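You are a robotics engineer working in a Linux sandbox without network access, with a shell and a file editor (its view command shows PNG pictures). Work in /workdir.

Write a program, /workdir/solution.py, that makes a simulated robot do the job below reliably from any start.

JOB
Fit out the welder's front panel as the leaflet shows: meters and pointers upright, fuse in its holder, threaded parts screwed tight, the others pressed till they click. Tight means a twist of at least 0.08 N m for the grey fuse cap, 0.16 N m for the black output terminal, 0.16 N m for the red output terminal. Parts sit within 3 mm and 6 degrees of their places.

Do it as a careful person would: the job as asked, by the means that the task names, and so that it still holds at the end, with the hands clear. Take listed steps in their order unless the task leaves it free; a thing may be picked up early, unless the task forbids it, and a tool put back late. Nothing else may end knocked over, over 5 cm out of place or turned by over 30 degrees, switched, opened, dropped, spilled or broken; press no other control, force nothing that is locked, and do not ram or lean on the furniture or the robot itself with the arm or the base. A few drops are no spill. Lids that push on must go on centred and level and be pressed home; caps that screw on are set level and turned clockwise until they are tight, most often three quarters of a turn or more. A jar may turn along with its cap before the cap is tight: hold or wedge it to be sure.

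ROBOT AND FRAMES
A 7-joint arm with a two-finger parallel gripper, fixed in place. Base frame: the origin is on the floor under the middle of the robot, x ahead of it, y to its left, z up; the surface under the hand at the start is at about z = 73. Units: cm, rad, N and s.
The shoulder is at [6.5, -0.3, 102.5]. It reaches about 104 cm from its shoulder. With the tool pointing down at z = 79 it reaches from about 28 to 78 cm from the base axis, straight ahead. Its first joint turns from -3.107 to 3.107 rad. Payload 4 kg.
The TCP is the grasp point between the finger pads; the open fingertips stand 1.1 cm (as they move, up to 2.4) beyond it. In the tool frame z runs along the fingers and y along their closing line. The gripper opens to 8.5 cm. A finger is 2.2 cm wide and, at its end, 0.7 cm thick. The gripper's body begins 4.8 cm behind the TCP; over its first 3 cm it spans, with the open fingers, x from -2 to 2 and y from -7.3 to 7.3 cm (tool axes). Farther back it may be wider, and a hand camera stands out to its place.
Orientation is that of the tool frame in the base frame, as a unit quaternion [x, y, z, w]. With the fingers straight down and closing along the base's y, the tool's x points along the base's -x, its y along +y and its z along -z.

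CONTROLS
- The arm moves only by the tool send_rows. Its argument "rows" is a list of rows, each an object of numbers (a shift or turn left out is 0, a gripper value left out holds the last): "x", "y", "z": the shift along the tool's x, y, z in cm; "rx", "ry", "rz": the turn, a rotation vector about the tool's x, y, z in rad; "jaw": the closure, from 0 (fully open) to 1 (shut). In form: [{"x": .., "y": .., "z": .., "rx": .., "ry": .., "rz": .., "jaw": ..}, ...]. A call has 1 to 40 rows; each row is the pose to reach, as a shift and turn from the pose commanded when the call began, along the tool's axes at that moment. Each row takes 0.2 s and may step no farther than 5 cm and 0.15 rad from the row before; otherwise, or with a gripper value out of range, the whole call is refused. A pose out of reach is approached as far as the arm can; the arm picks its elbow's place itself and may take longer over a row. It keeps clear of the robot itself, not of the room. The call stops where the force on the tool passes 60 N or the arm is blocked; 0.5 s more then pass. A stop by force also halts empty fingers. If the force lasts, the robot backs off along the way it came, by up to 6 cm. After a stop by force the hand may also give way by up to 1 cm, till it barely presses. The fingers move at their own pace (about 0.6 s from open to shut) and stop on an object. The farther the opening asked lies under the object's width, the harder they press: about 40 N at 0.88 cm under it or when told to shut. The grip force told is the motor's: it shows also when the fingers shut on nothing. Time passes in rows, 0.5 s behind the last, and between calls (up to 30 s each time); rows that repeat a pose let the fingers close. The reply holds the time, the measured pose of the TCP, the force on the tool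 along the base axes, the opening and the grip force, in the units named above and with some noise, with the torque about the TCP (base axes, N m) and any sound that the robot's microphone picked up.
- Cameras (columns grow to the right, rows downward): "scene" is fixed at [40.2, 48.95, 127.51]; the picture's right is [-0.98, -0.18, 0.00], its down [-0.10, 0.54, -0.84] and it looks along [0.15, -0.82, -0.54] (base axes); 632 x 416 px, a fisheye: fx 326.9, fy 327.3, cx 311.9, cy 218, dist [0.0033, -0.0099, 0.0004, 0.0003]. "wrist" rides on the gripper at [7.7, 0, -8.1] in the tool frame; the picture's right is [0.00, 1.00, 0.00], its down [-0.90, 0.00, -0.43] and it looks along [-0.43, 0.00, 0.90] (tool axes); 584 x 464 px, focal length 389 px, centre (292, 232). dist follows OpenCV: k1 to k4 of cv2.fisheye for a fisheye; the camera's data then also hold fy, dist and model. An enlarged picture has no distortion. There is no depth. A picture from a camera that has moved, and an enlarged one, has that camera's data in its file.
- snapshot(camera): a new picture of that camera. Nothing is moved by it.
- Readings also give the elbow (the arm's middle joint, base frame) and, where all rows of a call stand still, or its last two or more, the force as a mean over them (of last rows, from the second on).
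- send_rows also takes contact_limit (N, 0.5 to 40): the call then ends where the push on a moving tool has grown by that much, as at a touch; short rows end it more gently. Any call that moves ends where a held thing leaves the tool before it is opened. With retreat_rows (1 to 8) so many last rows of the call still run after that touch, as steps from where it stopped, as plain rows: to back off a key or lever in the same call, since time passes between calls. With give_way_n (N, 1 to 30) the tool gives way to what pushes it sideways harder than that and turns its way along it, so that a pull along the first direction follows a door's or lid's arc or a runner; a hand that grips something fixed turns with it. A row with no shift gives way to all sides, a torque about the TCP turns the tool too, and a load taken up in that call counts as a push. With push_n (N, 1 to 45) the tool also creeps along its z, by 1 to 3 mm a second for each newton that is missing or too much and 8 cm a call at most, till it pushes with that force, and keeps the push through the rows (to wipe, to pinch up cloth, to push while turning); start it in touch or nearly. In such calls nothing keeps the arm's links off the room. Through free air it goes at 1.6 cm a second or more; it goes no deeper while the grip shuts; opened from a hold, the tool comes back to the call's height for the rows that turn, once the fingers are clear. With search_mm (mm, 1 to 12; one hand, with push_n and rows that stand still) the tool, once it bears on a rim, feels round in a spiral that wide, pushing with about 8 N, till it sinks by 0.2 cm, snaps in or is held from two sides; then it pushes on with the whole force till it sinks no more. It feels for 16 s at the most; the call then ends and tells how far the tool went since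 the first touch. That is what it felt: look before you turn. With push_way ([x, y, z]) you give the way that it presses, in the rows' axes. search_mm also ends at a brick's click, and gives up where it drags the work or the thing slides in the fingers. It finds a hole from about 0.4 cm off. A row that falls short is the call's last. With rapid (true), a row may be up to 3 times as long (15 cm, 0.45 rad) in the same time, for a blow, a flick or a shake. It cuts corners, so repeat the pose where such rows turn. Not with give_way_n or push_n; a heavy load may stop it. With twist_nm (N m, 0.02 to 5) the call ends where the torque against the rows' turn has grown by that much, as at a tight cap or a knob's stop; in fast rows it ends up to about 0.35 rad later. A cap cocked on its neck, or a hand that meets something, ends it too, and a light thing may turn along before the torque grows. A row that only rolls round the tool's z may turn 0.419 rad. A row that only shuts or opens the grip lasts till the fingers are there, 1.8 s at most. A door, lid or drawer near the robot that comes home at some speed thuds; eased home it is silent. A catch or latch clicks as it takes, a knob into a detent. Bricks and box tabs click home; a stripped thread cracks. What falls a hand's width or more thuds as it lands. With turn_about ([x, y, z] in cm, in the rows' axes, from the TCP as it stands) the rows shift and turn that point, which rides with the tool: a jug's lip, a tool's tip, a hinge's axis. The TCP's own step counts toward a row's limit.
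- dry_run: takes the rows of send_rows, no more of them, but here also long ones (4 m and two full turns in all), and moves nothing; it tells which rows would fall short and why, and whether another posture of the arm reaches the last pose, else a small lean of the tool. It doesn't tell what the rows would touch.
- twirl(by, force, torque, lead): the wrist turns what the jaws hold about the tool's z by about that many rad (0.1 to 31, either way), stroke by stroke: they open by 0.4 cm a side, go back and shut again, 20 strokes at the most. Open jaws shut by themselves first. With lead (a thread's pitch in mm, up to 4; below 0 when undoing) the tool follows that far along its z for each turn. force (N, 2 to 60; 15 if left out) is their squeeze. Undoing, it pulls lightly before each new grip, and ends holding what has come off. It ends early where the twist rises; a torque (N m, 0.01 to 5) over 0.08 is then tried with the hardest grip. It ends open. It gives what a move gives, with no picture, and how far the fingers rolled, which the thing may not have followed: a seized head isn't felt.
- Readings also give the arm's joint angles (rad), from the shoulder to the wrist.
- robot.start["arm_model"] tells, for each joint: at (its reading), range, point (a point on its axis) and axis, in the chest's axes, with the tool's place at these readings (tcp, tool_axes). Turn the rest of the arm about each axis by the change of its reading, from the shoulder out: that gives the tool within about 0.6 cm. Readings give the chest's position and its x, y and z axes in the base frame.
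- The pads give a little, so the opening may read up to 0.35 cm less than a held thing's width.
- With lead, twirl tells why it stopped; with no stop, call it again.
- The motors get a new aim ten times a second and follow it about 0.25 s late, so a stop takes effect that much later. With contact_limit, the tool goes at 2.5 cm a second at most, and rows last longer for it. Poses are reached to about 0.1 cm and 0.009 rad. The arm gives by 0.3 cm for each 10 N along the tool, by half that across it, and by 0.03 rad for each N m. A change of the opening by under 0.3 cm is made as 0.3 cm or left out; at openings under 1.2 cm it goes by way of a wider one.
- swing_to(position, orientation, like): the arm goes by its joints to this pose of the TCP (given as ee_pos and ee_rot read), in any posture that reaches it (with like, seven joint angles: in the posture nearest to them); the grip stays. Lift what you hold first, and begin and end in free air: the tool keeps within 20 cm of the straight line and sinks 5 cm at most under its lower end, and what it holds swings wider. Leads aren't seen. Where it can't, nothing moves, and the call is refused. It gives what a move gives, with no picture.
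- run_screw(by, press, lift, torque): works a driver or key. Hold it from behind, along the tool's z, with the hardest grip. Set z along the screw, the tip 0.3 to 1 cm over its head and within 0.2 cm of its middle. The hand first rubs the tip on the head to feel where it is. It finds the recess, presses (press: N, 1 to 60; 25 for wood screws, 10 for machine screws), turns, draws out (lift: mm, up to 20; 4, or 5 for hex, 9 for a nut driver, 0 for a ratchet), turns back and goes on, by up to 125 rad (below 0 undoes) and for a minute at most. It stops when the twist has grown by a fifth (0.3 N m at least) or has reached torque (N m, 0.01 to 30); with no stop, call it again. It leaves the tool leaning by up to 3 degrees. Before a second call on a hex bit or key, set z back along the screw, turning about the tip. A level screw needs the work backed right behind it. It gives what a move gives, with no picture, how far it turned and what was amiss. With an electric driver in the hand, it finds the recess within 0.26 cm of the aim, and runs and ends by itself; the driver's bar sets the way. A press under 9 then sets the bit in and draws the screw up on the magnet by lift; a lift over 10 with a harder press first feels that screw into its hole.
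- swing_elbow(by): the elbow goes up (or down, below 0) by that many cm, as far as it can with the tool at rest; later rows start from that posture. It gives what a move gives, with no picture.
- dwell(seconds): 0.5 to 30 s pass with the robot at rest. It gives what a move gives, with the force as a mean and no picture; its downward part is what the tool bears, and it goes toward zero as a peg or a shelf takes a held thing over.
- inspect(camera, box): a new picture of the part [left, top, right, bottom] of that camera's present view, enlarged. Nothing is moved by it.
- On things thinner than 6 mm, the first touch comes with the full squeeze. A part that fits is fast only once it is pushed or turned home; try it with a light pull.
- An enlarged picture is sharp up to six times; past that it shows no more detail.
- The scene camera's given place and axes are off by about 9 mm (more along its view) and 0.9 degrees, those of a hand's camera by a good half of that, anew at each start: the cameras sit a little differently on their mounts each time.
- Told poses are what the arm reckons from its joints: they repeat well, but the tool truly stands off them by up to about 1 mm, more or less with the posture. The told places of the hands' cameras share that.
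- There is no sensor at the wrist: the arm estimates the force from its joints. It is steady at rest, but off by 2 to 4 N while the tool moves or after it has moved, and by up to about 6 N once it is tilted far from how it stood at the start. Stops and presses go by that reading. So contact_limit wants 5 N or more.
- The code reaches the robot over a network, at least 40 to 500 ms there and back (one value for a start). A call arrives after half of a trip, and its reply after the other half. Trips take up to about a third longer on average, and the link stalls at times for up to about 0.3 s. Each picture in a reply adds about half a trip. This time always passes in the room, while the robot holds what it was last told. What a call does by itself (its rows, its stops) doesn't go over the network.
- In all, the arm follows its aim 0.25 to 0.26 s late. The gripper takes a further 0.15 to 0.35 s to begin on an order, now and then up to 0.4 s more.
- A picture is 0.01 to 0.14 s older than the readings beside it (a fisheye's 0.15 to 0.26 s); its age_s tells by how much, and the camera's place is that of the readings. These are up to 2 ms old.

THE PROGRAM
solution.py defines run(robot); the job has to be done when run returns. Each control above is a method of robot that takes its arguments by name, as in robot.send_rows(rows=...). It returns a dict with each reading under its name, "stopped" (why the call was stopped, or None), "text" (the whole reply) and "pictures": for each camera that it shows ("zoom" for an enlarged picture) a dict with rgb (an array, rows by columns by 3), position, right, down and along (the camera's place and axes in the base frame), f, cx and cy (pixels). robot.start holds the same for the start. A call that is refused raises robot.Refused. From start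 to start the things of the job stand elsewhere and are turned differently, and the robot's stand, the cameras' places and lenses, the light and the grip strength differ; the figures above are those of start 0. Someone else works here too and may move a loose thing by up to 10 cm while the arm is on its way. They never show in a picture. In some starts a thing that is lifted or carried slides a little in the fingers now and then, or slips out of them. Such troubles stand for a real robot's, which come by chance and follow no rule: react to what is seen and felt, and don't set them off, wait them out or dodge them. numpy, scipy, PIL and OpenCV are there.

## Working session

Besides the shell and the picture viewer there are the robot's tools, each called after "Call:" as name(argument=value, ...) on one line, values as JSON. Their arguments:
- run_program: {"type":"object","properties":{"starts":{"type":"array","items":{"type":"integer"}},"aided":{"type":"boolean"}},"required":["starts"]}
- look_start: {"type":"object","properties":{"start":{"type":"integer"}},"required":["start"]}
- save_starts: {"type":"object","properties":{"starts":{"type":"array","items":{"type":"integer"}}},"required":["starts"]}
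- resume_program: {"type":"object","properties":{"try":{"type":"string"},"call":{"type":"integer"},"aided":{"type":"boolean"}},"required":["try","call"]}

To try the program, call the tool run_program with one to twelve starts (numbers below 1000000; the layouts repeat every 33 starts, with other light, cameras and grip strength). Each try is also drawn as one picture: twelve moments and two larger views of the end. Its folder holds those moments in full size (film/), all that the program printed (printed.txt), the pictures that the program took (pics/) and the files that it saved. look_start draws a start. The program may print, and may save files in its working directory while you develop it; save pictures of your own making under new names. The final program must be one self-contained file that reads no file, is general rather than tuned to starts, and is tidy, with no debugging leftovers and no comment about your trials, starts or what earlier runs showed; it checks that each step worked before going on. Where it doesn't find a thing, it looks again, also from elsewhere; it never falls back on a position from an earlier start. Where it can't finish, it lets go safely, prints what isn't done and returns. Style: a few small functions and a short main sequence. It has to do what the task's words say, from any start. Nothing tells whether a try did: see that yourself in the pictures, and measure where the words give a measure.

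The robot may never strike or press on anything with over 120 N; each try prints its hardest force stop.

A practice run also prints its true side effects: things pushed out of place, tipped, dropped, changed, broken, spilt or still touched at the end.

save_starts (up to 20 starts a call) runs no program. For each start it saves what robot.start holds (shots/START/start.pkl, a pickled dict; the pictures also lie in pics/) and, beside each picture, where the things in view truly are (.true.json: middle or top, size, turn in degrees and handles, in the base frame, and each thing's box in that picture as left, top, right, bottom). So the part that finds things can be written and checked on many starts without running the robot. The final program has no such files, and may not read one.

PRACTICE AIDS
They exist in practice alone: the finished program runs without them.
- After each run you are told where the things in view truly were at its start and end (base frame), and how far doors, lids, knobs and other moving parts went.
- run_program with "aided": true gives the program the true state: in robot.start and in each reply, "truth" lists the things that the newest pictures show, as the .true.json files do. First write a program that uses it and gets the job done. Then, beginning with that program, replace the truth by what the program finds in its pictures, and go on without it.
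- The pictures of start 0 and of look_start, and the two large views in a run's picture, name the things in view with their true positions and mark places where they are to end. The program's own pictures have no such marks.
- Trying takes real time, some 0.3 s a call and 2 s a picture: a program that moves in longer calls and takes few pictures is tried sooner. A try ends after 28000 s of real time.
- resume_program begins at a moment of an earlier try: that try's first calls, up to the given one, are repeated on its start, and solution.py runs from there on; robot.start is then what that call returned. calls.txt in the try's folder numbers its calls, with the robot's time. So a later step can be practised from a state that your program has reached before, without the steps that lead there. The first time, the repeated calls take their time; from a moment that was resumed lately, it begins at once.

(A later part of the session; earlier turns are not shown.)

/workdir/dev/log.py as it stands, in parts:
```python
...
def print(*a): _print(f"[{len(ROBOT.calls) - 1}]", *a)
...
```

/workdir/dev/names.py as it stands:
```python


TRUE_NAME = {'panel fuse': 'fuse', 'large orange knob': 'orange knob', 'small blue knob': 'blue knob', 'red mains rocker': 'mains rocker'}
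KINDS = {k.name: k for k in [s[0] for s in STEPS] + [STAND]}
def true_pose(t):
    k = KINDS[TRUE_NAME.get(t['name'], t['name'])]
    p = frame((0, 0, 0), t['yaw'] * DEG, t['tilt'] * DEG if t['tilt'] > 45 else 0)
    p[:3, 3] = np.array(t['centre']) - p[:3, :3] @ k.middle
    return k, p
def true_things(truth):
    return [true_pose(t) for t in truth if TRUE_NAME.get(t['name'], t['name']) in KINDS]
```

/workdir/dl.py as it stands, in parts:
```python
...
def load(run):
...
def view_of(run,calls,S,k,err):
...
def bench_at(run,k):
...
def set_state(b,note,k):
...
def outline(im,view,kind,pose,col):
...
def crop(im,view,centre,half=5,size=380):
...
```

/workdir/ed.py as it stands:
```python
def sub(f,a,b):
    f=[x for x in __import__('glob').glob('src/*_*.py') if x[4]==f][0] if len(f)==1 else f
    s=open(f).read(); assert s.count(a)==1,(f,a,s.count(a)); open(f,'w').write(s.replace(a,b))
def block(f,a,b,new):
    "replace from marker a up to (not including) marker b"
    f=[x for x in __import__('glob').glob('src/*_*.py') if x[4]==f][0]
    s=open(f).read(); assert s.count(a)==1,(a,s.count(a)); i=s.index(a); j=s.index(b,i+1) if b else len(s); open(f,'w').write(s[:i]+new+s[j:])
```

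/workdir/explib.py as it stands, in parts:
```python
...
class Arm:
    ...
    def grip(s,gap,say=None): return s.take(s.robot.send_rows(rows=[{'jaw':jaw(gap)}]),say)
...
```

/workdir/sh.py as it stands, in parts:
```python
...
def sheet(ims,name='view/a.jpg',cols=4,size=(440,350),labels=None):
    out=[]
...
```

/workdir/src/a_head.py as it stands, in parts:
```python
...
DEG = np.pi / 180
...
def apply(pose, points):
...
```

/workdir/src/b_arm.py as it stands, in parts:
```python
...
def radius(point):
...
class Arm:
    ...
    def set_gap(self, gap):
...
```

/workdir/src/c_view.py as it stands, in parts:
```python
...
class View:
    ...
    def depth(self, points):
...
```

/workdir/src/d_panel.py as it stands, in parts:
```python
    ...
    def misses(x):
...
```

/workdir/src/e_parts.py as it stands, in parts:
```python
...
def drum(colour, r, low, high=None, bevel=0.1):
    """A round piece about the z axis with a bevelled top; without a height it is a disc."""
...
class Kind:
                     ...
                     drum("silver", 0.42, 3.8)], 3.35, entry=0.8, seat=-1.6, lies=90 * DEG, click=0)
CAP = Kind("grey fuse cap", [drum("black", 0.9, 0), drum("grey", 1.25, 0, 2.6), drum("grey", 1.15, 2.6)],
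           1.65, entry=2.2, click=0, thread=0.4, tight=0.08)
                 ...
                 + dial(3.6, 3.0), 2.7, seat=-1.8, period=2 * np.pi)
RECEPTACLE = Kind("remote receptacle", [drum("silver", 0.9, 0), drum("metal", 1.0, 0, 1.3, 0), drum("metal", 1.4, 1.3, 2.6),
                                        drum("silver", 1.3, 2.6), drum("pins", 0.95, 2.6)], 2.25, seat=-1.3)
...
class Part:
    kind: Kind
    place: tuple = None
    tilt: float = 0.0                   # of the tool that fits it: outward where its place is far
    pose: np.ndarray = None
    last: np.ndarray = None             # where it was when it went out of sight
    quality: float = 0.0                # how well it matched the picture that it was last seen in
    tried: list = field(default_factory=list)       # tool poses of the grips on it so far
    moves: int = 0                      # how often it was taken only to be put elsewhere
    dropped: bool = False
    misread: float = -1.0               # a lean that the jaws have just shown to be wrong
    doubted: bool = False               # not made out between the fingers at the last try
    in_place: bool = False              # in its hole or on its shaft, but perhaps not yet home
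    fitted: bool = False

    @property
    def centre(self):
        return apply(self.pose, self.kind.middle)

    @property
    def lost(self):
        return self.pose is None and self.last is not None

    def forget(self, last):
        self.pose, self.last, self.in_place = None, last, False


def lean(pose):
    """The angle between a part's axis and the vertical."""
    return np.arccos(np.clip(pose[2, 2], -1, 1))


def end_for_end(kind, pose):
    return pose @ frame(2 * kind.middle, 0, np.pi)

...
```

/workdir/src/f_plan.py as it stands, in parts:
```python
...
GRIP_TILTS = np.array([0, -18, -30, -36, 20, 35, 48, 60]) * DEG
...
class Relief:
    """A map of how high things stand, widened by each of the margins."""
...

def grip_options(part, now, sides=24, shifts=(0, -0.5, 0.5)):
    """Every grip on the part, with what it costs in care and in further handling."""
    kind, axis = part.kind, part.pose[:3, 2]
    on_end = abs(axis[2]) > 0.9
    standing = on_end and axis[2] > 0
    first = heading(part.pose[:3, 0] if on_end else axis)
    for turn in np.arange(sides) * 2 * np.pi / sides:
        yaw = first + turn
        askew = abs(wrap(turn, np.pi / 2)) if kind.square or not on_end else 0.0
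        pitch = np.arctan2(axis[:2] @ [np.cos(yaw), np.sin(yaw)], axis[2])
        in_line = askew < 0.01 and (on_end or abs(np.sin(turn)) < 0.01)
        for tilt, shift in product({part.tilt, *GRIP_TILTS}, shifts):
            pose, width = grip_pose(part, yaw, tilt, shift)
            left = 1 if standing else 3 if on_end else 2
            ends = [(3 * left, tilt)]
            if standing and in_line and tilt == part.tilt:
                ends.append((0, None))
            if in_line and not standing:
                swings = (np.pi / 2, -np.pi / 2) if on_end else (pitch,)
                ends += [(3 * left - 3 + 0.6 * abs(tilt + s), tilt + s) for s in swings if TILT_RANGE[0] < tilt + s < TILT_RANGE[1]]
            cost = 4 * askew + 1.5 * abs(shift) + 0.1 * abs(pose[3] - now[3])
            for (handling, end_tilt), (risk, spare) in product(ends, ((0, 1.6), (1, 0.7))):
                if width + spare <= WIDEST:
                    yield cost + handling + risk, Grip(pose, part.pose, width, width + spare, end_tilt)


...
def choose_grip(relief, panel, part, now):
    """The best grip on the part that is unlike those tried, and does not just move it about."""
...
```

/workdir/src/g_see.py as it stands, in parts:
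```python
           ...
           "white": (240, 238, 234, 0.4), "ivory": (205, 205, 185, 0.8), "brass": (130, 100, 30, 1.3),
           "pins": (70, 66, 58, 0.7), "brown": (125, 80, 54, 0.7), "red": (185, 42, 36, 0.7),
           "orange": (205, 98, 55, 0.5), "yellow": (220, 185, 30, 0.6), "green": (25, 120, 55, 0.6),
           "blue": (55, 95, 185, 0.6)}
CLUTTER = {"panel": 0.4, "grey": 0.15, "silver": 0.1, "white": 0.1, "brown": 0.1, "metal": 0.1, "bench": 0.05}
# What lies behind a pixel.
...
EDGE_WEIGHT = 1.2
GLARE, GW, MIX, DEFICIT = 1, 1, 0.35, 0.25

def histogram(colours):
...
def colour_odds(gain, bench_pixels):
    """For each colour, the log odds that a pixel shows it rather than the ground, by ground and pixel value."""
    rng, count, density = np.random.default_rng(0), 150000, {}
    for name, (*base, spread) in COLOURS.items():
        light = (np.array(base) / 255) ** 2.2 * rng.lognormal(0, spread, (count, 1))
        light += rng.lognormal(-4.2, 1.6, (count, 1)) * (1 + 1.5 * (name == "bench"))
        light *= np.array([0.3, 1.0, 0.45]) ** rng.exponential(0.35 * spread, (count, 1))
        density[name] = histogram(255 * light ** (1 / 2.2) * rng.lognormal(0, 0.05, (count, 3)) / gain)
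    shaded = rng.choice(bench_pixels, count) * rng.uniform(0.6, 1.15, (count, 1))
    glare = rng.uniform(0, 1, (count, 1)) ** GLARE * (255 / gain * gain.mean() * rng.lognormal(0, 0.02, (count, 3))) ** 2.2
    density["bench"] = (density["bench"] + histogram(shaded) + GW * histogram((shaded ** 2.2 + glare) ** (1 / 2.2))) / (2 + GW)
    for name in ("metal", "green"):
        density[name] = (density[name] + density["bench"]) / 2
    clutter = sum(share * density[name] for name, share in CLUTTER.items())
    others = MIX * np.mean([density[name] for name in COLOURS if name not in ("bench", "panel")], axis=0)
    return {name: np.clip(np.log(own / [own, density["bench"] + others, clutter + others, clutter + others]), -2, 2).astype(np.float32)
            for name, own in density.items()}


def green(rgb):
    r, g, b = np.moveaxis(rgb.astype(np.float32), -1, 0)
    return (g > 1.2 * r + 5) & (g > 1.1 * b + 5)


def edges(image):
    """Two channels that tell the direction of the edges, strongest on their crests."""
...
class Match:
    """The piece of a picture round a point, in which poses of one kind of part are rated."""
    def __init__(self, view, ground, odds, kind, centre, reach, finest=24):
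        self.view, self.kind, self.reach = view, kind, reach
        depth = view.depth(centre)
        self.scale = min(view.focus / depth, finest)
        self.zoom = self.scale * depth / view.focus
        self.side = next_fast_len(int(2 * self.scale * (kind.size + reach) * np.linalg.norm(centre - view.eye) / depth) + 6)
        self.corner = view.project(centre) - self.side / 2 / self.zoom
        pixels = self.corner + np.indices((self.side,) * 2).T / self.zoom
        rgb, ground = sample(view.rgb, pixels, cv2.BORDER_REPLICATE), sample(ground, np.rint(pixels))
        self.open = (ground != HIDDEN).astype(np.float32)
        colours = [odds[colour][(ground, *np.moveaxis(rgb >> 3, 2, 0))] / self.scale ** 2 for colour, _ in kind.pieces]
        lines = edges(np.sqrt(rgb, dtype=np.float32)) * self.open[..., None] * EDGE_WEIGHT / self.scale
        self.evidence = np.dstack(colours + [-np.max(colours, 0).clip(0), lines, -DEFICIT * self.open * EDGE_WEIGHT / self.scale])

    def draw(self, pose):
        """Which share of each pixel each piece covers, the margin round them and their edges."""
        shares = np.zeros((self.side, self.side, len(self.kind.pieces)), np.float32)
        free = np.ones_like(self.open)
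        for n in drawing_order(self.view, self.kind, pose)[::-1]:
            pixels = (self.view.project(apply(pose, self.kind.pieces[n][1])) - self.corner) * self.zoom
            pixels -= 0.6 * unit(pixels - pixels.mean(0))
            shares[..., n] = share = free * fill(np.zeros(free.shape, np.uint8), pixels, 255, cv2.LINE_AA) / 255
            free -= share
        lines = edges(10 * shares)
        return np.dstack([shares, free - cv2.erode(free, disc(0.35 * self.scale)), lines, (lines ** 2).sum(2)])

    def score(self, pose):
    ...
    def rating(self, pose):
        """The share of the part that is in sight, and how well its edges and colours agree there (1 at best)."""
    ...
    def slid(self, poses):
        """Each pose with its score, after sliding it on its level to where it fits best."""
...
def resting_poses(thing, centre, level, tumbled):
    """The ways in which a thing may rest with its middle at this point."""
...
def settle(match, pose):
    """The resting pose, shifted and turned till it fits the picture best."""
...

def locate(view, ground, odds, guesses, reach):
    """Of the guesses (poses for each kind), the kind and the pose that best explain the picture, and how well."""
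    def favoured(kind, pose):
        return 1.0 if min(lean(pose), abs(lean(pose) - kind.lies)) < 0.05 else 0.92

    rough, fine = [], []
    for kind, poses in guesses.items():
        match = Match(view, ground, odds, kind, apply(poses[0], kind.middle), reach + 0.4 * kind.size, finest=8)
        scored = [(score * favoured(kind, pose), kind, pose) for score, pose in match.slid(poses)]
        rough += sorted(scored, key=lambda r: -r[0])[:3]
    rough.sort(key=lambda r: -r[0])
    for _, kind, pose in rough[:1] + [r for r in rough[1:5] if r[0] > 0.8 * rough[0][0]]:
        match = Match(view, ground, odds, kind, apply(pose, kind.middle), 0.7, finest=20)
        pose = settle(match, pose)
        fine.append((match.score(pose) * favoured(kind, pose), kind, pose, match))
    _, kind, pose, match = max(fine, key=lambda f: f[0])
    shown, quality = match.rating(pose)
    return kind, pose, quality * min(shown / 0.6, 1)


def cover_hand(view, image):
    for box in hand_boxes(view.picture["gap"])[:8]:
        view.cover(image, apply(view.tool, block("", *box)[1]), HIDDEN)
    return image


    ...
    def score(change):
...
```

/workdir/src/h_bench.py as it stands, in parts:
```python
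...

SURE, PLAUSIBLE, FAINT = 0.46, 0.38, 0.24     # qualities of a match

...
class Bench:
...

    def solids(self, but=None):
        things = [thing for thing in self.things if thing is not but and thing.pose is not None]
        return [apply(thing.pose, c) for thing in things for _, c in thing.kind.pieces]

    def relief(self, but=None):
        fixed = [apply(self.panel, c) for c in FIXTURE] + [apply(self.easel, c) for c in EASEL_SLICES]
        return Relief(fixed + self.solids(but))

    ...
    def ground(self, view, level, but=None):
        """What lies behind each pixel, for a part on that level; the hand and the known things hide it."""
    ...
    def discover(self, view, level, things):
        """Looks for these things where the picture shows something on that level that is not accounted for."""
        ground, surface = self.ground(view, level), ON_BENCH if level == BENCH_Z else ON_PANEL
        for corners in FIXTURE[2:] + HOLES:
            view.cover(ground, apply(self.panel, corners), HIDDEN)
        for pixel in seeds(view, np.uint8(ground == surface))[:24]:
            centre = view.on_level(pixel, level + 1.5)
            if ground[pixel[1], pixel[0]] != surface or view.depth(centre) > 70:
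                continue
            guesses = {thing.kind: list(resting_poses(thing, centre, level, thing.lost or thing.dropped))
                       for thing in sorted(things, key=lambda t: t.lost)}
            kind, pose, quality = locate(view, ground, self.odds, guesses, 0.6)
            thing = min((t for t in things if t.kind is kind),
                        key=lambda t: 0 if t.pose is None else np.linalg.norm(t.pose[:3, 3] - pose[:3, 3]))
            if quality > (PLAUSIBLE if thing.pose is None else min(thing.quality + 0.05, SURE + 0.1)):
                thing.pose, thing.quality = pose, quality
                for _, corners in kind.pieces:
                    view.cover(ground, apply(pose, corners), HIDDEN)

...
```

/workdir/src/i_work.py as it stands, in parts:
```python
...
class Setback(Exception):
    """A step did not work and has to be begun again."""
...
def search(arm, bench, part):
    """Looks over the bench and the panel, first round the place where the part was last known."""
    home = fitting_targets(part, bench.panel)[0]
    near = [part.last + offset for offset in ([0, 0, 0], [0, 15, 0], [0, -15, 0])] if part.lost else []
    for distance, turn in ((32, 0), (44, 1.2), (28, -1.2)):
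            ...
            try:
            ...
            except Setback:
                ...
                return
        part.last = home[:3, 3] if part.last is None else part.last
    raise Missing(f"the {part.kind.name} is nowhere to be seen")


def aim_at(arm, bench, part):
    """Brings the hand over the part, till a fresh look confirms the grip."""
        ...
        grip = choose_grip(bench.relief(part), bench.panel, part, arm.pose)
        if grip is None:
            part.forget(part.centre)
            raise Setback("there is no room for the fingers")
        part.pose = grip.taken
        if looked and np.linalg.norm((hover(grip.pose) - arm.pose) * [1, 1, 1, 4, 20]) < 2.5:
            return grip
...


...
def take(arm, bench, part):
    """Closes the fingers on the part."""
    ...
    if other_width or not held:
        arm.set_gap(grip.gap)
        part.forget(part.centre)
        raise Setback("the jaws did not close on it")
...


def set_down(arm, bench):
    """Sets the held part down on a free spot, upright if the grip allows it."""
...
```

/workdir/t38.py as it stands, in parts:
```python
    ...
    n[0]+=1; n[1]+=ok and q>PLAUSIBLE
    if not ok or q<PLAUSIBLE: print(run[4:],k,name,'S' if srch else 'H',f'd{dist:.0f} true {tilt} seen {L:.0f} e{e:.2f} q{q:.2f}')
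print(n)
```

```bash
cd /workdir && export OMP_NUM_THREADS=1 && python - <<'EOF'
import pickle,numpy as np
R=pickle.load(open('res0.pkl','rb'))+pickle.load(open('res1.pkl','rb'))
print([(x[0][9:],x[3][:6],x[6][:2].round().tolist(),round(float(x[5]),2)) for x in sorted((x for x in R if not x[2]),key=lambda x:-x[5])[:16]])
EOF
cat > t44.py <<'EOF'
"t44.py run:call:name ... : crops of tumbled things with the score of each stance"
from dl import *
D=pickle.load(open('tumbled.pkl','rb')); B={}; ims=[];labs=[]
for a in sys.argv[1:]:
    run,k,name=a.split(':'); k=int(k); run=[d[0] for d in D if d[0].endswith('start'+run) and d[1]==k][0]
    if run not in B: B={run:bench_at(run,k)}
    b,calls,note,S,err=B[run]; set_state(b,note,k); v=view_of(run,calls,S,k,err); d=[d for d in D if d[0]==run and d[1]==k and name in d[2]][0]; kind=KINDS[d[2]]; c=d[4]
    for t in b.things:
        if t.pose is not None and np.linalg.norm(t.centre-c)<2.2: t.pose=None
    g=b.ground(v,73); P=list(resting_poses(Part(kind),c,73,True)); print(a,'true',d[3])
    ims.append(crop(v.rgb,v,c,3,290)); labs.append(a+f' {d[3]}'); best=(-99,)
    for L in sorted({round(lean(p),2) for p in P}):
        _,p,q=locate(v,g,b.odds,{kind:[p for p in P if abs(lean(p)-L)<.01]},.5); m=Match(v,g,b.odds,kind,c,.7,finest=20)
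        m8=Match(v,g,b.odds,kind,c,.7,finest=8)
        print(f'   {L/DEG:4.0f} q{q:.2f} score {m.score(p):.1f} rough {m8.score(p):.1f}',(m.evidence*m.draw(p)).sum((0,1)).round(1)); best=max(best,(m.score(p),L,p))
    im=v.rgb.copy(); outline(im,v,kind,best[2],(255,0,255)); ims.append(crop(im,v,c,3,290)); labs.append(f'{best[1]/DEG:.0f}')
sheet(ims,labels=labs,cols=6,size=(290,290))
EOF
python t44.py 24:117:cap 24:166:cap 13:97:cap 14:669:rec 14:671:rec 10:374:rec 14:708:rec 20:798:rec 20:814:rec 29:308:rec 29:324:rec 18:778:rec
```

```text
[('2', 'orange', [54.0, 83.0], 0.39), ('24', 'orange', [-17.0, 93.0], 0.38), ('0', 'orange', [50.0, 83.0], 0.37), ('4', 'orange', [60.0, 83.0], 0.37), ('20', 'square', [64.0, -11.0], 0.35), ('10', 'orange', [4.0, 72.0], 0.34), ('8', 'square', [66.0, -6.0], 0.34), ('14', 'orange', [54.0, 88.0], 0.34), ('4', 'square', [66.0, -1.0], 0.34), ('30', 'orange', [59.0, 83.0], 0.34), ('29', 'orange', [64.0, 78.0], 0.33), ('19', 'orange', [59.0, 83.0], 0.33), ('24', 'orange', [-15.0, 97.0], 0.32), ('22', 'orange', [11.0, 68.0], 0.32), ('2', 'orange', [58.0, 84.0], 0.32), ('22', 'orange', [9.0, 65.0], 0.3)]
24:117:cap true 180
      0 q0.51 score 12.9 rough 11.3 [ 0.   4.8  1.4 -0.4  7.5  5.3 -5.7]
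     90 q0.41 score 8.8 rough 9.0 [ 0.   5.4  0.  -0.3  6.6  1.6 -4.5]
    180 q0.64 score 13.5 rough 11.6 [ 0.   6.3  0.  -0.2  6.6  4.8 -3.9]
24:166:cap true 180
      0 q0.60 score 17.0 rough 16.1 [ 0.   7.5  1.1 -0.2  7.9  6.3 -5.7]
     90 q0.59 score 14.3 rough 14.3 [ 0.   8.2 -0.  -0.3  6.2  4.4 -4.2]
    180 q0.73 score 17.7 rough 15.9 [ 0.   8.6  0.  -0.1  7.5  6.  -4.2]
13:97:cap true 180
      0 q0.70 score 20.5 rough 20.6 [ 0.   4.1  6.9 -0.2  7.8  7.1 -5.2]
     90 q0.54 score 13.9 rough 14.1 [-0.   9.2 -0.  -0.2  4.9  4.3 -4.2]
    180 q0.90 score 21.7 rough 20.8 [ 0.  11.   0.  -0.2  7.6  7.2 -3.9]
14:669:rec true 180
      0 q0.40 score 7.5 rough 7.8 [ 0.   0.   0.   2.4 -5.  -0.1  9.6  7.8 -7.1]
     73 q0.16 score -2.4 rough -0.6 [-0.   0.3 -1.8  0.1 -1.6 -0.3  5.9  2.  -7.1]
     90 q0.16 score -2.4 rough -1.5 [-0.1  0.  -2.   0.  -0.1 -0.6  3.9  1.4 -5.1]
    180 q0.48 score 8.8 rough 7.3 [ 0.  -1.6 -0.5  0.   0.  -0.4  9.6  7.9 -6.1]
14:671:rec true 180
      0 q0.41 score 10.7 rough 12.7 [ 0.  -0.  -0.7 -1.   3.9 -0.4  9.1  8.2 -8.5]
     73 q0.23 score 2.4 rough 2.7 [-0.  -0.5  0.6 -0.4  2.8 -0.2  5.7  2.8 -8.3]
     90 q0.23 score 2.0 rough 2.5 [-0.   0.3  1.  -0.   0.  -0.1  5.1  1.4 -5.7]
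    180 q0.52 score 10.7 rough 10.4 [ 0.   1.3  0.5 -0.   0.  -0.   8.8  5.8 -5.6]
10:374:rec true 180
      0 q0.45 score 12.9 rough 14.0 [ 0.   0.  -0.6  0.4  2.7 -0.1 10.3  8.8 -8.6]
     73 q0.17 score -0.5 rough 3.4 [-0.  -0.7 -0.9  1.1  2.1 -1.4  4.5  3.  -8.2]
     90 q0.22 score 0.7 rough 1.4 [-0.   0.2 -0.3 -0.   0.  -0.2  5.2  1.6 -5.7]
    180 q0.48 score 8.8 rough 9.0 [ 0.  -0.   0.5  0.   0.  -0.   8.1  5.9 -5.6]
14:708:rec true 90
      0 q0.06 score -7.4 rough -4.7 [-0.  -0.2 -0.5 -0.1 -1.4 -1.5  4.9  0.2 -8.7]
     73 q0.22 score 0.2 rough 2.5 [ 0.   0.  -0.2 -3.   0.1 -1.5  7.7  6.1 -9. ]
     90 q0.29 score 3.9 rough 5.3 [ 0.  -0.1 -0.2 -4.5  1.2 -1.6  9.4  8.5 -8.8]
    180 q0.10 score -3.4 rough -2.6 [ 0.  -0.3 -1.3  0.   0.  -1.5  3.7  1.2 -5.2]
20:798:rec true 73
      0 q0.19 score -0.6 rough -0.1 [ 0.   0.  -0.3 -0.7 -0.1 -0.4  3.7  4.3 -7.1]
     73 q0.27 score 2.3 rough 1.1 [ 0.  -0.2 -0.4 -1.4  0.1 -0.   5.2  5.9 -6.8]
     90 q0.23 score -0.2 rough 0.1 [-0.1 -1.  -0.5  0.   0.  -1.2  3.8  3.5 -4.8]
    180 q0.19 score -0.1 rough -0.1 [-0.  -0.2 -0.3 -0.   0.  -0.5  3.2  3.8 -6.2]
20:814:rec true 73
      0 q0.13 score -2.7 rough -1.8 [ 0.   0.  -0.4 -2.4  2.4 -0.1  6.1  0.5 -8.7]
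     73 q0.37 score 6.9 rough 2.8 [-0.   0.2  0.3 -2.5 -1.7 -0.1 12.2  6.8 -8.2]
     90 q0.16 score -1.1 rough -0.5 [-0.  -0.1 -0.  -0.   0.  -0.5  1.5  3.2 -5. ]
    180 q0.23 score 0.7 rough 1.1 [ 0.   0.3 -0.8  0.   0.  -1.2  6.   2.2 -5.8]
29:308:rec true 73
      0 q0.22 score 2.1 rough 4.4 [ 0.  -0.  -0.2 -0.4  3.9 -0.1  5.8  1.7 -8.5]
     73 q0.23 score 2.3 rough 3.5 [-0.  -0.6 -0.3  1.1  2.3 -0.6  6.7  1.9 -8.3]
     90 q0.26 score 2.4 rough 2.3 [-0.  -0.3  1.  -1.2 -1.1 -0.6 10.2  2.3 -7.8]
    180 q0.18 score -0.1 rough 1.2 [ 0.   0.7  0.2 -0.   0.  -0.5  4.1  1.  -5.5]
29:324:rec true 90
      0 q0.12 score -3.0 rough -2.0 [ 0.   0.  -0.2  0.2 -0.3 -0.7  3.2  3.4 -8.6]
     73 q0.23 score -0.1 rough 1.4 [-0.  -0.5 -0.3  0.  -0.  -1.5  5.   2.4 -5.1]
     90 q0.19 score -1.2 rough 0.1 [-0.  -0.6 -0.2 -0.   0.  -0.9  2.9  2.9 -5.2]
    180 q0.09 score -3.4 rough -2.6 [ 0.  -0.4  0.1 -0.   0.  -0.9  0.7  2.5 -5.5]
18:778:rec true 73
      0 q0.09 score -5.8 rough -4.5 [ 0.   0.  -0.2 -1.7 -3.4 -0.3  6.5  2.1 -8.8]
     73 q0.37 score 7.3 rough 3.9 [ 0.  -0.4 -0.9 -2.2  1.2 -0.1 11.9  6.2 -8.4]
     90 q0.15 score -2.3 rough -2.8 [-0.  -0.3 -0.9  0.   0.  -1.1  4.1  1.4 -5.6]
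    180 q0.24 score 0.7 rough 1.7 [ 0.  -0.6 -0.4 -0.   0.  -1.2  6.3  2.5 -5.8]
```

View /workdir/view/a.jpg

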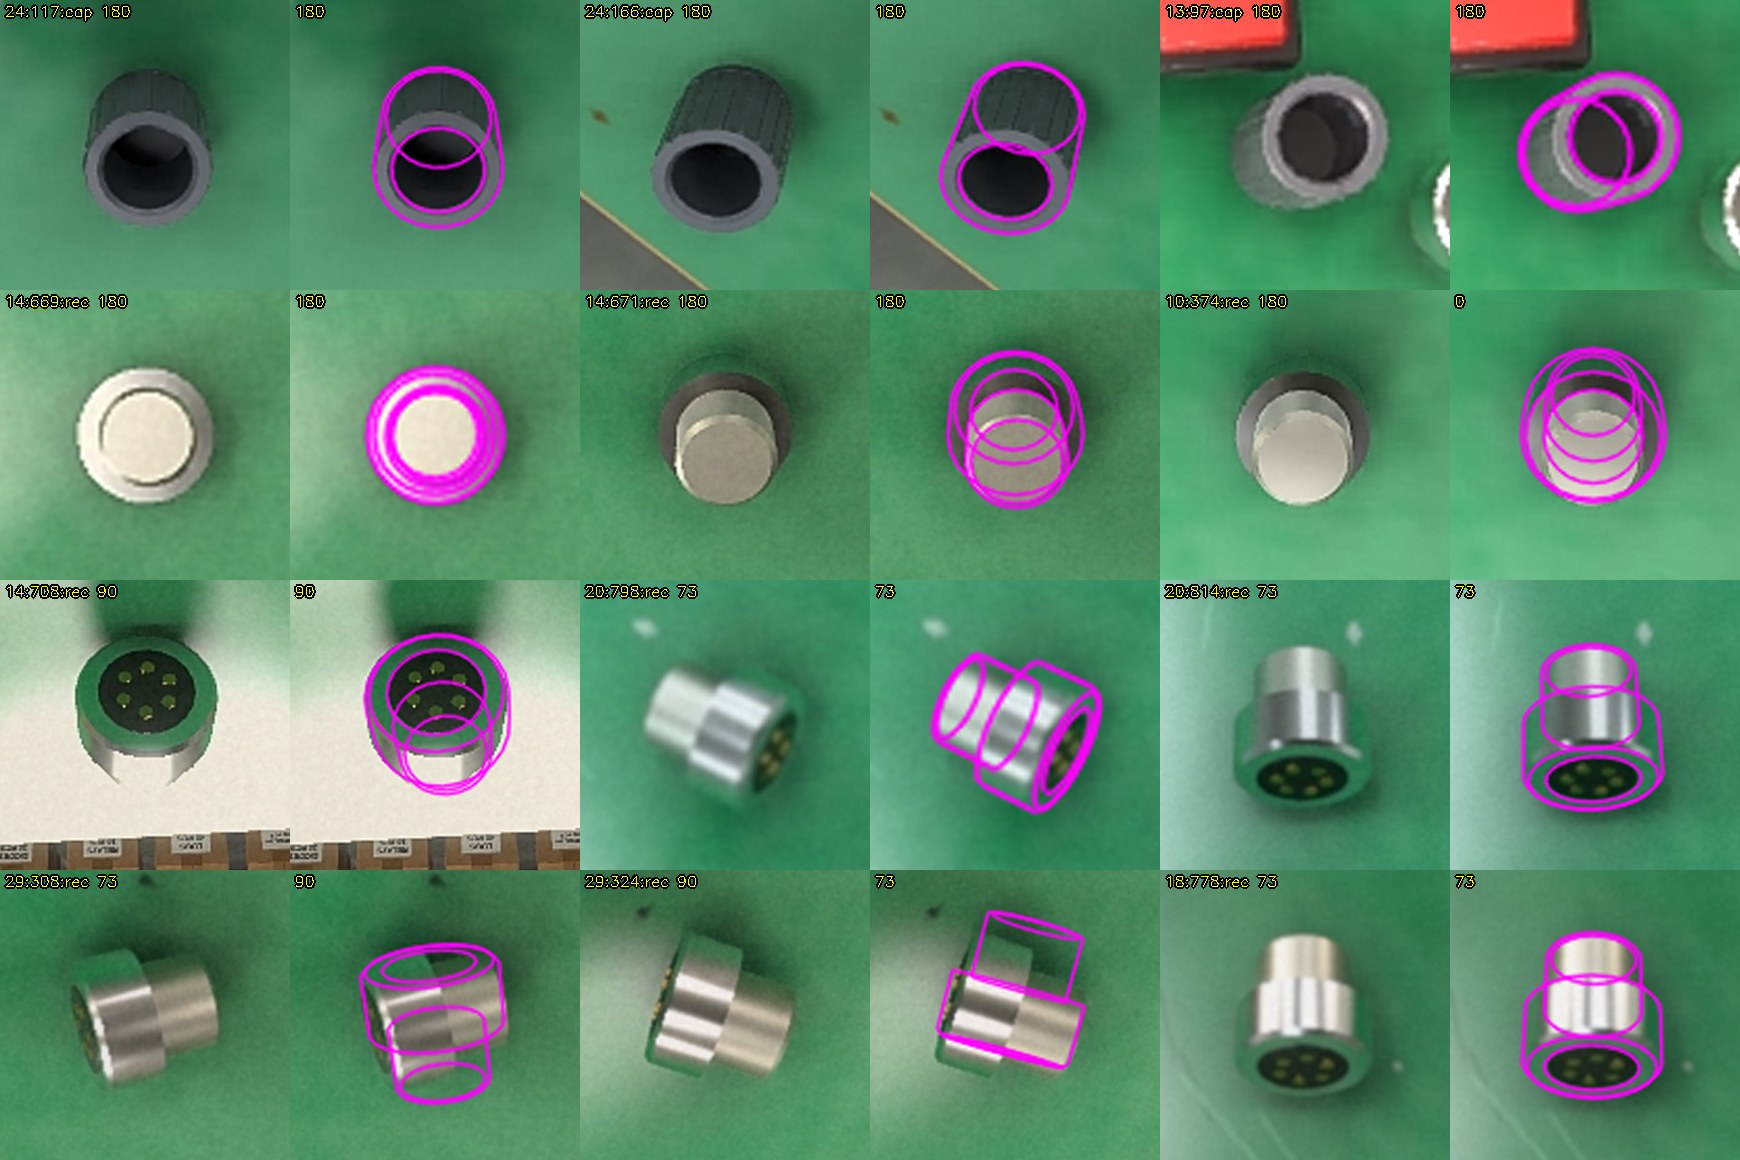

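```bash
cd /workdir && export OMP_NUM_THREADS=1 && cat > e.py <<'EOF'
from ed import *
sub('e','drum("black", 0.9, 0), drum("grey"','drum("black", 0.92, -0.01), drum("grey"')
sub('e','[drum("silver", 0.9, 0), drum("metal", 1.0, 0, 1.3, 0)','[drum("silver", 0.9, -0.01), drum("metal", 1.0, 0, 1.3, 0)')
sub('t38.py',"D=pickle.load","exec(os.environ.get('OV',''))\nD=pickle.load")
sub('t38.py',"    if not ok or","    Q.append(q*ok)\n    if not ok or")
sub('t38.py',"n=[0,0]","n=[0,0]; Q=[]")
sub('t38.py',"print(n)","print(n,np.round(Q,2) if len(Q)<40 else '')")
EOF
python e.py
f='("recep" in name and tilt>20) or "cap" in name and tilt>100'
for o in "pass" "P=RECEPTACLE.pieces;P[1]=('ivory',P[1][1])" "P=RECEPTACLE.pieces;P[1]=('silver',P[1][1]);P[3]=('metal',P[3][1])" "P=RECEPTACLE.pieces;P[0]=('ivory',P[0][1]);P[1]=('ivory',P[1][1]);P[3]=('metal',P[3][1])"; do echo "== $o"; OV="$o" python t38.py 0 "$f" > a.log & OV="$o" python t38.py 1 "$f"; wait; cat a.log; done
```

```text
== pass
start14 667 remote receptacle H d17 true 180 seen 180 e0.28 q0.34
start14 708 remote receptacle H d17 true 90 seen 90 e0.18 q0.25
start20 798 remote receptacle S d30 true 73 seen 180 e0.24 q0.26
start20 814 remote receptacle H d19 true 73 seen 73 e0.12 q0.37
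[12, np.int64(8)] [0.54 0.34 0.55 0.58 0.25 0.   0.37 0.63 0.38 0.4  0.63 0.52]
start18 776 remote receptacle S d31 true 73 seen 180 e0.24 q0.24
start18 778 remote receptacle H d20 true 73 seen 180 e0.05 q0.25
start29 306 remote receptacle S d34 true 73 seen 180 e1.02 q0.31
start29 308 remote receptacle H d19 true 73 seen 0 e0.29 q0.22
start29 322 remote receptacle H d20 true 90 seen 0 e1.84 q0.22
start29 324 remote receptacle H d18 true 90 seen 73 e0.55 q0.23
[12, np.int64(6)] [0.88 0.   0.   0.76 0.77 0.8  0.78 0.78 0.   0.   0.   0.  ]
== P=RECEPTACLE.pieces;P[1]=('ivory',P[1][1])
start14 667 remote receptacle H d17 true 180 seen 180 e0.28 q0.32
start14 708 remote receptacle H d17 true 90 seen 90 e0.18 q0.25
start20 798 remote receptacle S d30 true 73 seen 180 e0.24 q0.27
start10 265 remote receptacle H d19 true 180 seen 180 e0.31 q0.36
[12, np.int64(8)] [0.55 0.32 0.56 0.61 0.25 0.   0.39 0.66 0.36 0.38 0.64 0.55]
start18 776 remote receptacle S d31 true 73 seen 90 e0.77 q0.35
start29 306 remote receptacle S d34 true 73 seen 180 e0.15 q0.29
start29 308 remote receptacle H d19 true 73 seen 0 e0.29 q0.22
start29 322 remote receptacle H d20 true 90 seen 90 e2.14 q0.14
[12, np.int64(8)] [0.88 0.   0.42 0.76 0.77 0.8  0.78 0.78 0.   0.   0.   0.41]
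== P=RECEPTACLE.pieces;P[1]=('silver',P[1][1]);P[3]=('metal',P[3][1])
start14 667 remote receptacle H d17 true 180 seen 180 e0.28 q0.33
start14 708 remote receptacle H d17 true 90 seen 90 e0.18 q0.31
start20 798 remote receptacle S d30 true 73 seen 73 e0.07 q0.33
start10 265 remote receptacle H d19 true 180 seen 180 e1.58 q0.31
start10 287 remote receptacle H d19 true 180 seen 90 e0.68 q0.23
[12, np.int64(7)] [0.55 0.33 0.56 0.61 0.31 0.33 0.42 0.65 0.   0.   0.64 0.55]
start18 776 remote receptacle S d31 true 73 seen 73 e0.04 q0.37
start29 306 remote receptacle S d34 true 73 seen 180 e0.09 q0.29
start29 308 remote receptacle H d19 true 73 seen 0 e0.29 q0.23
start29 322 remote receptacle H d20 true 90 seen 180 e2.26 q0.12
[12, np.int64(8)] [0.88 0.37 0.44 0.76 0.77 0.8  0.78 0.78 0.   0.   0.   0.4 ]
== P=RECEPTACLE.pieces;P[0]=('ivory',P[0][1]);P[1]=('ivory',P[1][1]);P[3]=('metal',P[3][1])
start14 667 remote receptacle H d17 true 180 seen 180 e0.28 q0.34
start14 708 remote receptacle H d17 true 90 seen 90 e0.18 q0.31
start20 798 remote receptacle S d30 true 73 seen 73 e0.07 q0.34
start10 265 remote receptacle H d19 true 180 seen 180 e0.31 q0.37
[12, np.int64(8)] [0.58 0.34 0.58 0.61 0.31 0.34 0.42 0.66 0.37 0.39 0.66 0.56]
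start29 306 remote receptacle S d34 true 73 seen 180 e0.33 q0.27
start29 308 remote receptacle H d19 true 73 seen 0 e0.29 q0.23
start29 322 remote receptacle H d20 true 90 seen 90 e2.14 q0.14
[12, np.int64(9)] [0.88 0.38 0.45 0.76 0.77 0.8  0.78 0.78 0.   0.   0.   0.41]
```

```bash
cd /workdir && export OMP_NUM_THREADS=1 && cat > e.py <<'EOF'
from ed import *
block('e','RECEPTACLE = Kind','KEY = ','''RECEPTACLE = Kind("remote receptacle", [drum("ivory", 0.9, -0.01), drum("ivory", 1.0, 0, 1.3, 0),
                                        drum("metal", 1.4, 1.3, 2.6), drum("metal", 1.3, 2.6), drum("pins", 0.95, 2.6)],
                  2.25, seat=-1.3)
''')
block('g','def locate(','def cover_hand','''def locate(view, ground, odds, guesses, reach):
    """Of the guesses (poses for each kind), the kind and the pose that best explain the picture, and how well."""
    def favoured(score, kind, pose):
        return score - 0.08 * abs(score) * (min(lean(pose), abs(lean(pose) - kind.lies)) > 0.05)

    rough, fine = [], []
    for kind, poses in guesses.items():
        match = Match(view, ground, odds, kind, apply(poses[0], kind.middle), reach + 0.4 * kind.size, finest=FINEST)
        scored = [(favoured(score, kind, pose), kind, pose) for score, pose in match.slid(poses)]
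        rough += sorted(scored, key=lambda r: -r[0])[:KEEP]
    rough.sort(key=lambda r: -r[0])
    for _, kind, pose in (r for r in rough[:KEEP] if r[0] >= min(0.8 * rough[0][0], rough[0][0] - SLACK)):
        match = Match(view, ground, odds, kind, apply(pose, kind.middle), 0.7, finest=20)
        pose = settle(match, pose)
        fine.append((favoured(match.score(pose), kind, pose), kind, pose, match))
    _, kind, pose, match = max(fine, key=lambda f: f[0])
    shown, quality = match.rating(pose)
    return kind, pose, quality * min(shown / 0.6, 1)


''')
sub('g','GLARE, GW','FINEST, KEEP, SLACK = 8, 5, 3\nGLARE, GW')
EOF
python e.py
f='("recep" in name and tilt>20)'
for o in "pass" "COLOURS['pins']=(50,50,44,1.1)" "COLOURS['pins']=(50,50,44,1.1);FINEST=12" "COLOURS['pins']=(50,50,44,1.1);FINEST=12;KEEP=8;SLACK=4"; do echo "== $o"; OV="$o" python t38.py 0 "$f" > a.log & OV="$o" python t38.py 1 "$f" | tail -1; wait; tail -1 a.log; done
```

```text
== pass
[12, np.int64(8)] [0.58 0.34 0.58 0.61 0.31 0.34 0.42 0.66 0.37 0.39 0.66 0.56]
[6, np.int64(3)] [0.38 0.45 0.37 0.35 0.   0.41]
== COLOURS['pins']=(50,50,44,1.1)
[12, np.int64(9)] [0.58 0.34 0.59 0.61 0.45 0.35 0.48 0.67 0.37 0.39 0.67 0.56]
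[6, np.int64(3)] [0.39 0.47 0.37 0.35 0.   0.42]
== COLOURS['pins']=(50,50,44,1.1);FINEST=12
[12, np.int64(9)] [0.58 0.34 0.59 0.61 0.45 0.35 0.48 0.67 0.37 0.39 0.67 0.56]
[6, np.int64(3)] [0.39 0.47 0.37 0.35 0.   0.42]
== COLOURS['pins']=(50,50,44,1.1);FINEST=12;KEEP=8;SLACK=4
[12, np.int64(9)] [0.58 0.34 0.59 0.61 0.45 0.35 0.48 0.67 0.37 0.39 0.67 0.56]
[6, np.int64(3)] [0.39 0.47 0.37 0.35 0.   0.42]
```

```bash
cd /workdir && export OMP_NUM_THREADS=1 && cat > e.py <<'EOF'
from ed import *
sub('g','FINEST, KEEP, SLACK = 8, 5, 3\nGLARE, GW, MIX, DEFICIT = 1, 1, 0.35, 0.25\n','EDGE_EXPECTED = 0.25    # an edge that shows less clearly than this counts against a pose\n')
sub('g','finest=FINEST','finest=8'); sub('g','-r[0])[:KEEP]','-r[0])[:5]'); sub('g','rough[:KEEP]','rough[:5]'); sub('g','- SLACK','- 3')
sub('g','"pins": (70, 66, 58, 0.7)','"pins": (50, 50, 44, 1.1)')
block('g','    shaded = rng.choice','def green(','''    shaded = rng.choice(bench_pixels, count) * rng.uniform(0.6, 1.15, (count, 1))
    glare = rng.uniform(0, 1, (count, 1)) * (255 * gain.mean() / gain * rng.lognormal(0, 0.02, (count, 3))) ** 2.2
    bench = (density.pop("bench") + histogram(shaded) + histogram((shaded ** 2.2 + glare) ** (1 / 2.2))) / 3
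    for name in ("metal", "green"):
        density[name] = (density[name] + bench) / 2
    clutter = 0.05 * bench + sum(share * density[name] for name, share in CLUTTER.items())
    rivals = 0.35 * np.mean([own for name, own in density.items() if name != "panel"], axis=0)
    return {name: np.clip(np.log(own / [own, bench + rivals, clutter + rivals, clutter + rivals]), -2, 2).astype(np.float32)
            for name, own in density.items()}


''')
sub('g',', "metal": 0.1, "bench": 0.05}',', "metal": 0.1}')
sub('g','''        lines = edges(np.sqrt(rgb, dtype=np.float32)) * self.open[..., None] * EDGE_WEIGHT / self.scale
        self.evidence = np.dstack(colours + [-np.max(colours, 0).clip(0), lines, -DEFICIT * self.open * EDGE_WEIGHT / self.scale])''',
'''        weight = self.open * EDGE_WEIGHT / self.scale
        lines = edges(np.sqrt(rgb, dtype=np.float32)) * weight[..., None]
        self.evidence = np.dstack(colours + [-np.max(colours, 0).clip(0), lines, -EDGE_EXPECTED * weight])''')
sub('g','the margin round them and their edges.','the margin round them, and their edges\' direction and strength.')
sub('h','0.46, 0.38, 0.24 ','0.46, 0.35, 0.24 ')
# doubts
sub('e','''    moves: int = 0  ''','''    misses: list = field(default_factory=list)      # places where it seemed to be but could not be taken
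    moves: int = 0  ''')
sub('e','''        self.pose, self.last, self.in_place = None, last, False
''','''        self.pose, self.last, self.in_place = None, last, False

    def miss(self):
        self.misses.append(self.centre)
        self.forget(self.centre)

    def distrust(self, point):
        """By how much more than usual a match at this point has to convince."""
        return 0.15 * max(sum(np.linalg.norm(point - place) < 3 for place in self.misses) - 1, 0)
''')
sub('h','''            if quality > (PLAUSIBLE if thing.pose is None else min(thing.quality + 0.05, SURE + 0.1)):''',
'''            needed = PLAUSIBLE if thing.pose is None else min(thing.quality + 0.05, SURE + 0.1)
            if quality > needed + thing.distrust(centre):''')
sub('h','''            if ground[pixel[1], pixel[0]] != surface or view.depth(centre) > 70:''','''            if ground[pixel[1], pixel[0]] != surface or view.depth(centre) > 70 or radius(centre) > 95:''')
sub('h','''    def solids(self, but=None):
        things = [thing for thing in self.things if thing is not but and thing.pose is not None]''','''    def solids(self, *but):
        things = [thing for thing in self.things if thing not in but and thing.pose is not None]''')
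sub('h','def relief(self, but=None):','def relief(self, *but):'); sub('h','Relief(fixed + self.solids(but))','Relief(fixed + self.solids(*but))')
sub('i','''        part.last = home[:3, 3] if part.last is None else part.last
''','''        part.last, part.misses = home[:3, 3] if part.last is None else part.last, part.misses[:1]
''')
sub('i','''def aim_at(arm''','''def make_room(arm, bench, part):
    """Moves a loose neighbour that keeps the fingers from the part."""
    loose = [other for other in bench.parts if other is not part and other.pose is not None and not other.in_place]
    for other in sorted(loose, key=lambda other: np.linalg.norm(other.centre - part.centre))[:3]:
        if (choose_grip(bench.relief(part, other), bench.panel, part, arm.pose)
                and choose_grip(bench.relief(other), bench.panel, other, arm.pose)):
            take(arm, bench, other)
            return set_down(arm, bench)
    part.miss()
    raise Setback("there is no room for the fingers")


def aim_at(arm''')
sub('i','''        if grip is None:
            part.forget(part.centre)
            raise Setback("there is no room for the fingers")
''','''        if grip is None:
            make_room(arm, bench, part)
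            looked = False
            continue
''')
sub('i','''        arm.set_gap(grip.gap)
        part.forget(part.centre)''','''        arm.set_gap(grip.gap)
        part.miss()''')
sub('f','shifts=(0, -0.5, 0.5)','shifts=(0, -0.5, 0.5, -1, 1)')
sub('f','''            cost = 4 * askew + 1.5 * abs(shift) + 0.1''','''            cost = 4 * askew + 3 * shift ** 2 + 0.1''')
sub('f','''        in_line = askew < 0.01 and (on_end or abs(np.sin(turn)) < 0.01)
        for tilt, shift in product({part.tilt, *GRIP_TILTS}, shifts):
''','''        for tilt, shift in product({part.tilt, *GRIP_TILTS}, shifts):
            in_line = askew < 0.01 and (on_end or abs(np.sin(turn)) < 0.01) and abs(shift) < 1
''')
EOF
python e.py; bash t43.sh; (python t38.py 0 > a.log & python t38.py 1 | cut -c1-70; wait; cat a.log | cut -c1-70)
```

```text
fuse 130/133 q0.34/0.48; cap 81/81 q0.69/0.77; green 93/94 q0.39/0.49; recep 89/89 q0.42/0.52; light 66/68 q0.54/0.64; rest 292/294 q0.66/0.79
wrong [('fuse', 'fuse', 0.49), ('yellow ', 'remote ', 0.45), ('yellow ', 'black o', 0.4), ('fuse', 'fuse', 0.36), ('square ', 'fuse', 0.3), ('green p', 'remote ', 0.29), ('square ', 'fuse', 0.26), ('fuse', 'fuse', 0.03)]
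false [('2', 'orange ', 0.39), ('24', 'orange ', 0.38), ('12', 'green p', 0.37), ('0', 'orange ', 0.37), ('4', 'orange ', 0.37), ('20', 'square ', 0.36), ('10', 'orange ', 0.34), ('8', 'square ', 0.34), ('30', 'orange ', 0.34), ('4', 'square ', 0.33)]
start14 667 remote receptacle H d17 true 180 seen 180 e0.28 q0.34
start20 798 remote receptacle S d30 true 73 seen 73 e0.07 q0.35
[147, np.int64(145)] 
start13 53 fuse H d22 true 90 seen 90 e0.24 q0.27
start13 492 green pilot light H d19 true 96 seen 76 e1.10 q0.28
start18 280 square ammeter S d30 true 73 seen 90 e0.64 q0.48
start8 136 square ammeter H d20 true 0 seen 0 e0.70 q0.54
start29 322 remote receptacle H d20 true 90 seen 73 e0.86 q0.20
[180, np.int64(175)] 
```

```bash
cd /workdir && export OMP_NUM_THREADS=1 && (python t40.py 0 > a.log 2>&1 & python t40.py 1 > b.log 2>&1; wait; cat a.log b.log | sort | cut -c5- | sed 's/easel.*n1/n1/'); cat t23.py t24.py t21.py
```

```text
start3 13s n15 q0.41/0.65 []
start7 18s n15 q0.56/0.72 []
start22 15s n15 q0.34/0.68 []
start29 13s n15 q0.41/0.69 ['MISS remote receptacle']
start22 14s n15 q0.38/0.68 []
start29 15s n15 q0.42/0.69 ['MISS remote receptacle']
start3 13s n15 q0.39/0.66 []
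start7 17s n15 q0.55/0.72 []
start0 15s n15 q0.55/0.73 []
start10 15s n15 q0.49/0.70 []
start2 18s n15 q0.35/0.68 []
start4 19s n15 q0.39/0.68 []
start5 16s n15 q0.43/0.68 []
start6 17s n15 q0.51/0.70 []
start8 23s n15 q0.37/0.69 []
start10 18s n15 q0.51/0.71 []
start11 17s n15 q0.39/0.69 []
start12 25s n15 q0.33/0.66 ['axis green pilot light 96 q0.41']
start19 18s n15 q0.35/0.68 []
start25 13s n15 q0.27/0.69 []
start30 16s n15 q0.36/0.73 ['axis green pilot light 96 q0.36']
start5 17s n15 q0.42/0.68 []
start6 16s n15 q0.53/0.70 []
start9 20s n15 q0.46/0.71 ['MISS remote receptacle', 'FALSE remote receptacle [59. 23.] q0.48']
start1 12s n15 q0.54/0.71 []
start13 14s n15 q0.40/0.70 []
start14 16s n15 q0.55/0.70 []
start18 13s n15 q0.30/0.71 ['MISS remote receptacle', 'FALSE remote receptacle [ 7. 46.] q0.50']
start20 21s n15 q0.48/0.72 ['MISS fuse']
start24 25s n15 q0.44/0.69 ['axis green pilot light 87 q0.44']
start21 15s n15 q0.54/0.71 ['axis red pilot light 83 q0.56']
"in-hand fits against the truth"
from dl import *
for run in sys.argv[1:]:
    calls,note=load(run)
    for m in note:
        if m[0]!='see_held': continue
        k=m[1]; name,h0,h1=m[2]; T=tool_of(calls[k-1][2]); tr=[(kd,p) for kd,p in true_things(calls[k-1][2].get('truth',[])) if kd.name==name]
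        if not tr: continue
        kd,p=min(tr,key=lambda t:np.linalg.norm(t[1][:3,3]-T[:3,3])); 
        e=lambda h:(apply(T@h,kd.middle)-apply(p,kd.middle))@T[:3,:3]
        sp=lambda h:wrap(heading((T@h)[:3,1])-heading(p[:3,1]))/DEG if kd.period else 0
        bad=abs(lean(T@h1)/DEG-lean(p)/DEG%179)>3 or np.abs(e(h1)).max()>.3 or abs(sp(h1))>2.5
        if bad or os.environ.get('A'): print(run[:3],run[9:],k,name[:14],'prior',e(h0).round(2),f'{sp(h0):.1f}','fit',e(h1).round(2),f'{sp(h1):.1f} lean {lean(T@h1)/DEG:.1f} true {lean(p)/DEG:.0f}')
"shows_in_place: quality when seated (look after fitting) and for empty places (all looks)"
from dl import *
R={}; F={}
R0=Match.rating; last=[0]
def rating(s,p): last[0]=R0(s,p); return last[0]
Match.rating=rating
for run in sys.argv[1:]:
    b,calls,note,S,err=bench_at(run,40)
    for k in S:
        tag=calls[k][3]
        if not (tag.endswith('|look') or tag.endswith('search<aim_at<take')): continue
        set_state(b,note,k); v=view_of(run,calls,S,k,err); i=[n for n,p in enumerate(b.parts) if not p.fitted][0]
        for n,p in enumerate(b.parts):
            if n<i or (n==i and not tag.endswith('|look')) or (n==1 and i==0): continue
            t=fitting_targets(p,b.panel)[0]
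            if not v.inside(v.project(t[:3,3]),20) or (n>i and (k+n)%3): continue
            ok=b.shows_in_place(v,p,t)
            if p.kind is FUSE:
                bore=apply(b.panel,grid(0.3,0.3,0.1)+[*p.place,FUSE.entry]); q=(sample(v.rgb,v.project(bore))*b.gain).mean()
            elif last[0][0]<.7: continue
            else: q=last[0][1]
            (R if n==i else F).setdefault(p.kind.name,[]).append(q)
for n in R: print(f'{n:22} seated',np.sort(R[n]).round(2)[:8],'empty',np.sort(F.get(n,[])).round(2)[::-1][:4])
"grip-pose looks: rating at the planned pose and at displaced ones"
from dl import *
rng=np.random.default_rng(0); R={}
for run in sys.argv[1:]:
    b,calls,note,S,err=bench_at(run,40)
    for k in S:
        if not calls[k][3].endswith('look<take'): continue
        set_state(b,note,k); name,pose,g=[m for m in note if m[0]=='choose_grip' and m[1]<=k][-1][2]
        part=[t for t in b.things if t.kind.name==name and not t.fitted][0]; part.pose=g['taken']; v=view_of(run,calls,S,k,err)
        tr=[apply(p,kd.middle) for kd,p in true_things(calls[k-1][2].get('truth',[])) if kd is part.kind]
        d=min([np.linalg.norm(c-part.centre) for c in tr]+[9])
        def rate(pose):
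            m=Match(v,b.ground(v,73,part),b.odds,part.kind,apply(pose,part.kind.middle),.7); p=settle(m,pose); sh,q=m.rating(p)
            return q if np.linalg.norm(p[:3,3]-pose[:3,3])<.7 else -1
        fs=[]
        for r in (1,1.5,2.5,4):
            a=heading(v.tool[:3,0])+rng.choice([0,np.pi])+rng.normal(0,.3); fs.append(rate(frame([r*np.cos(a),r*np.sin(a),0])@part.pose))
        R.setdefault(name,[]).append((d,rate(part.pose),*fs))
for n,r in R.items():
    r=np.array(r); ok=r[:,0]<.5
    print(f'{n:22} true',np.sort(r[ok,1]).round(2)[:6],'moved',r[~ok,:2].round(2).tolist(),'false max',r[ok,2:].max(0).round(2),'med',np.median(r[ok,2:],0).round(2))
```

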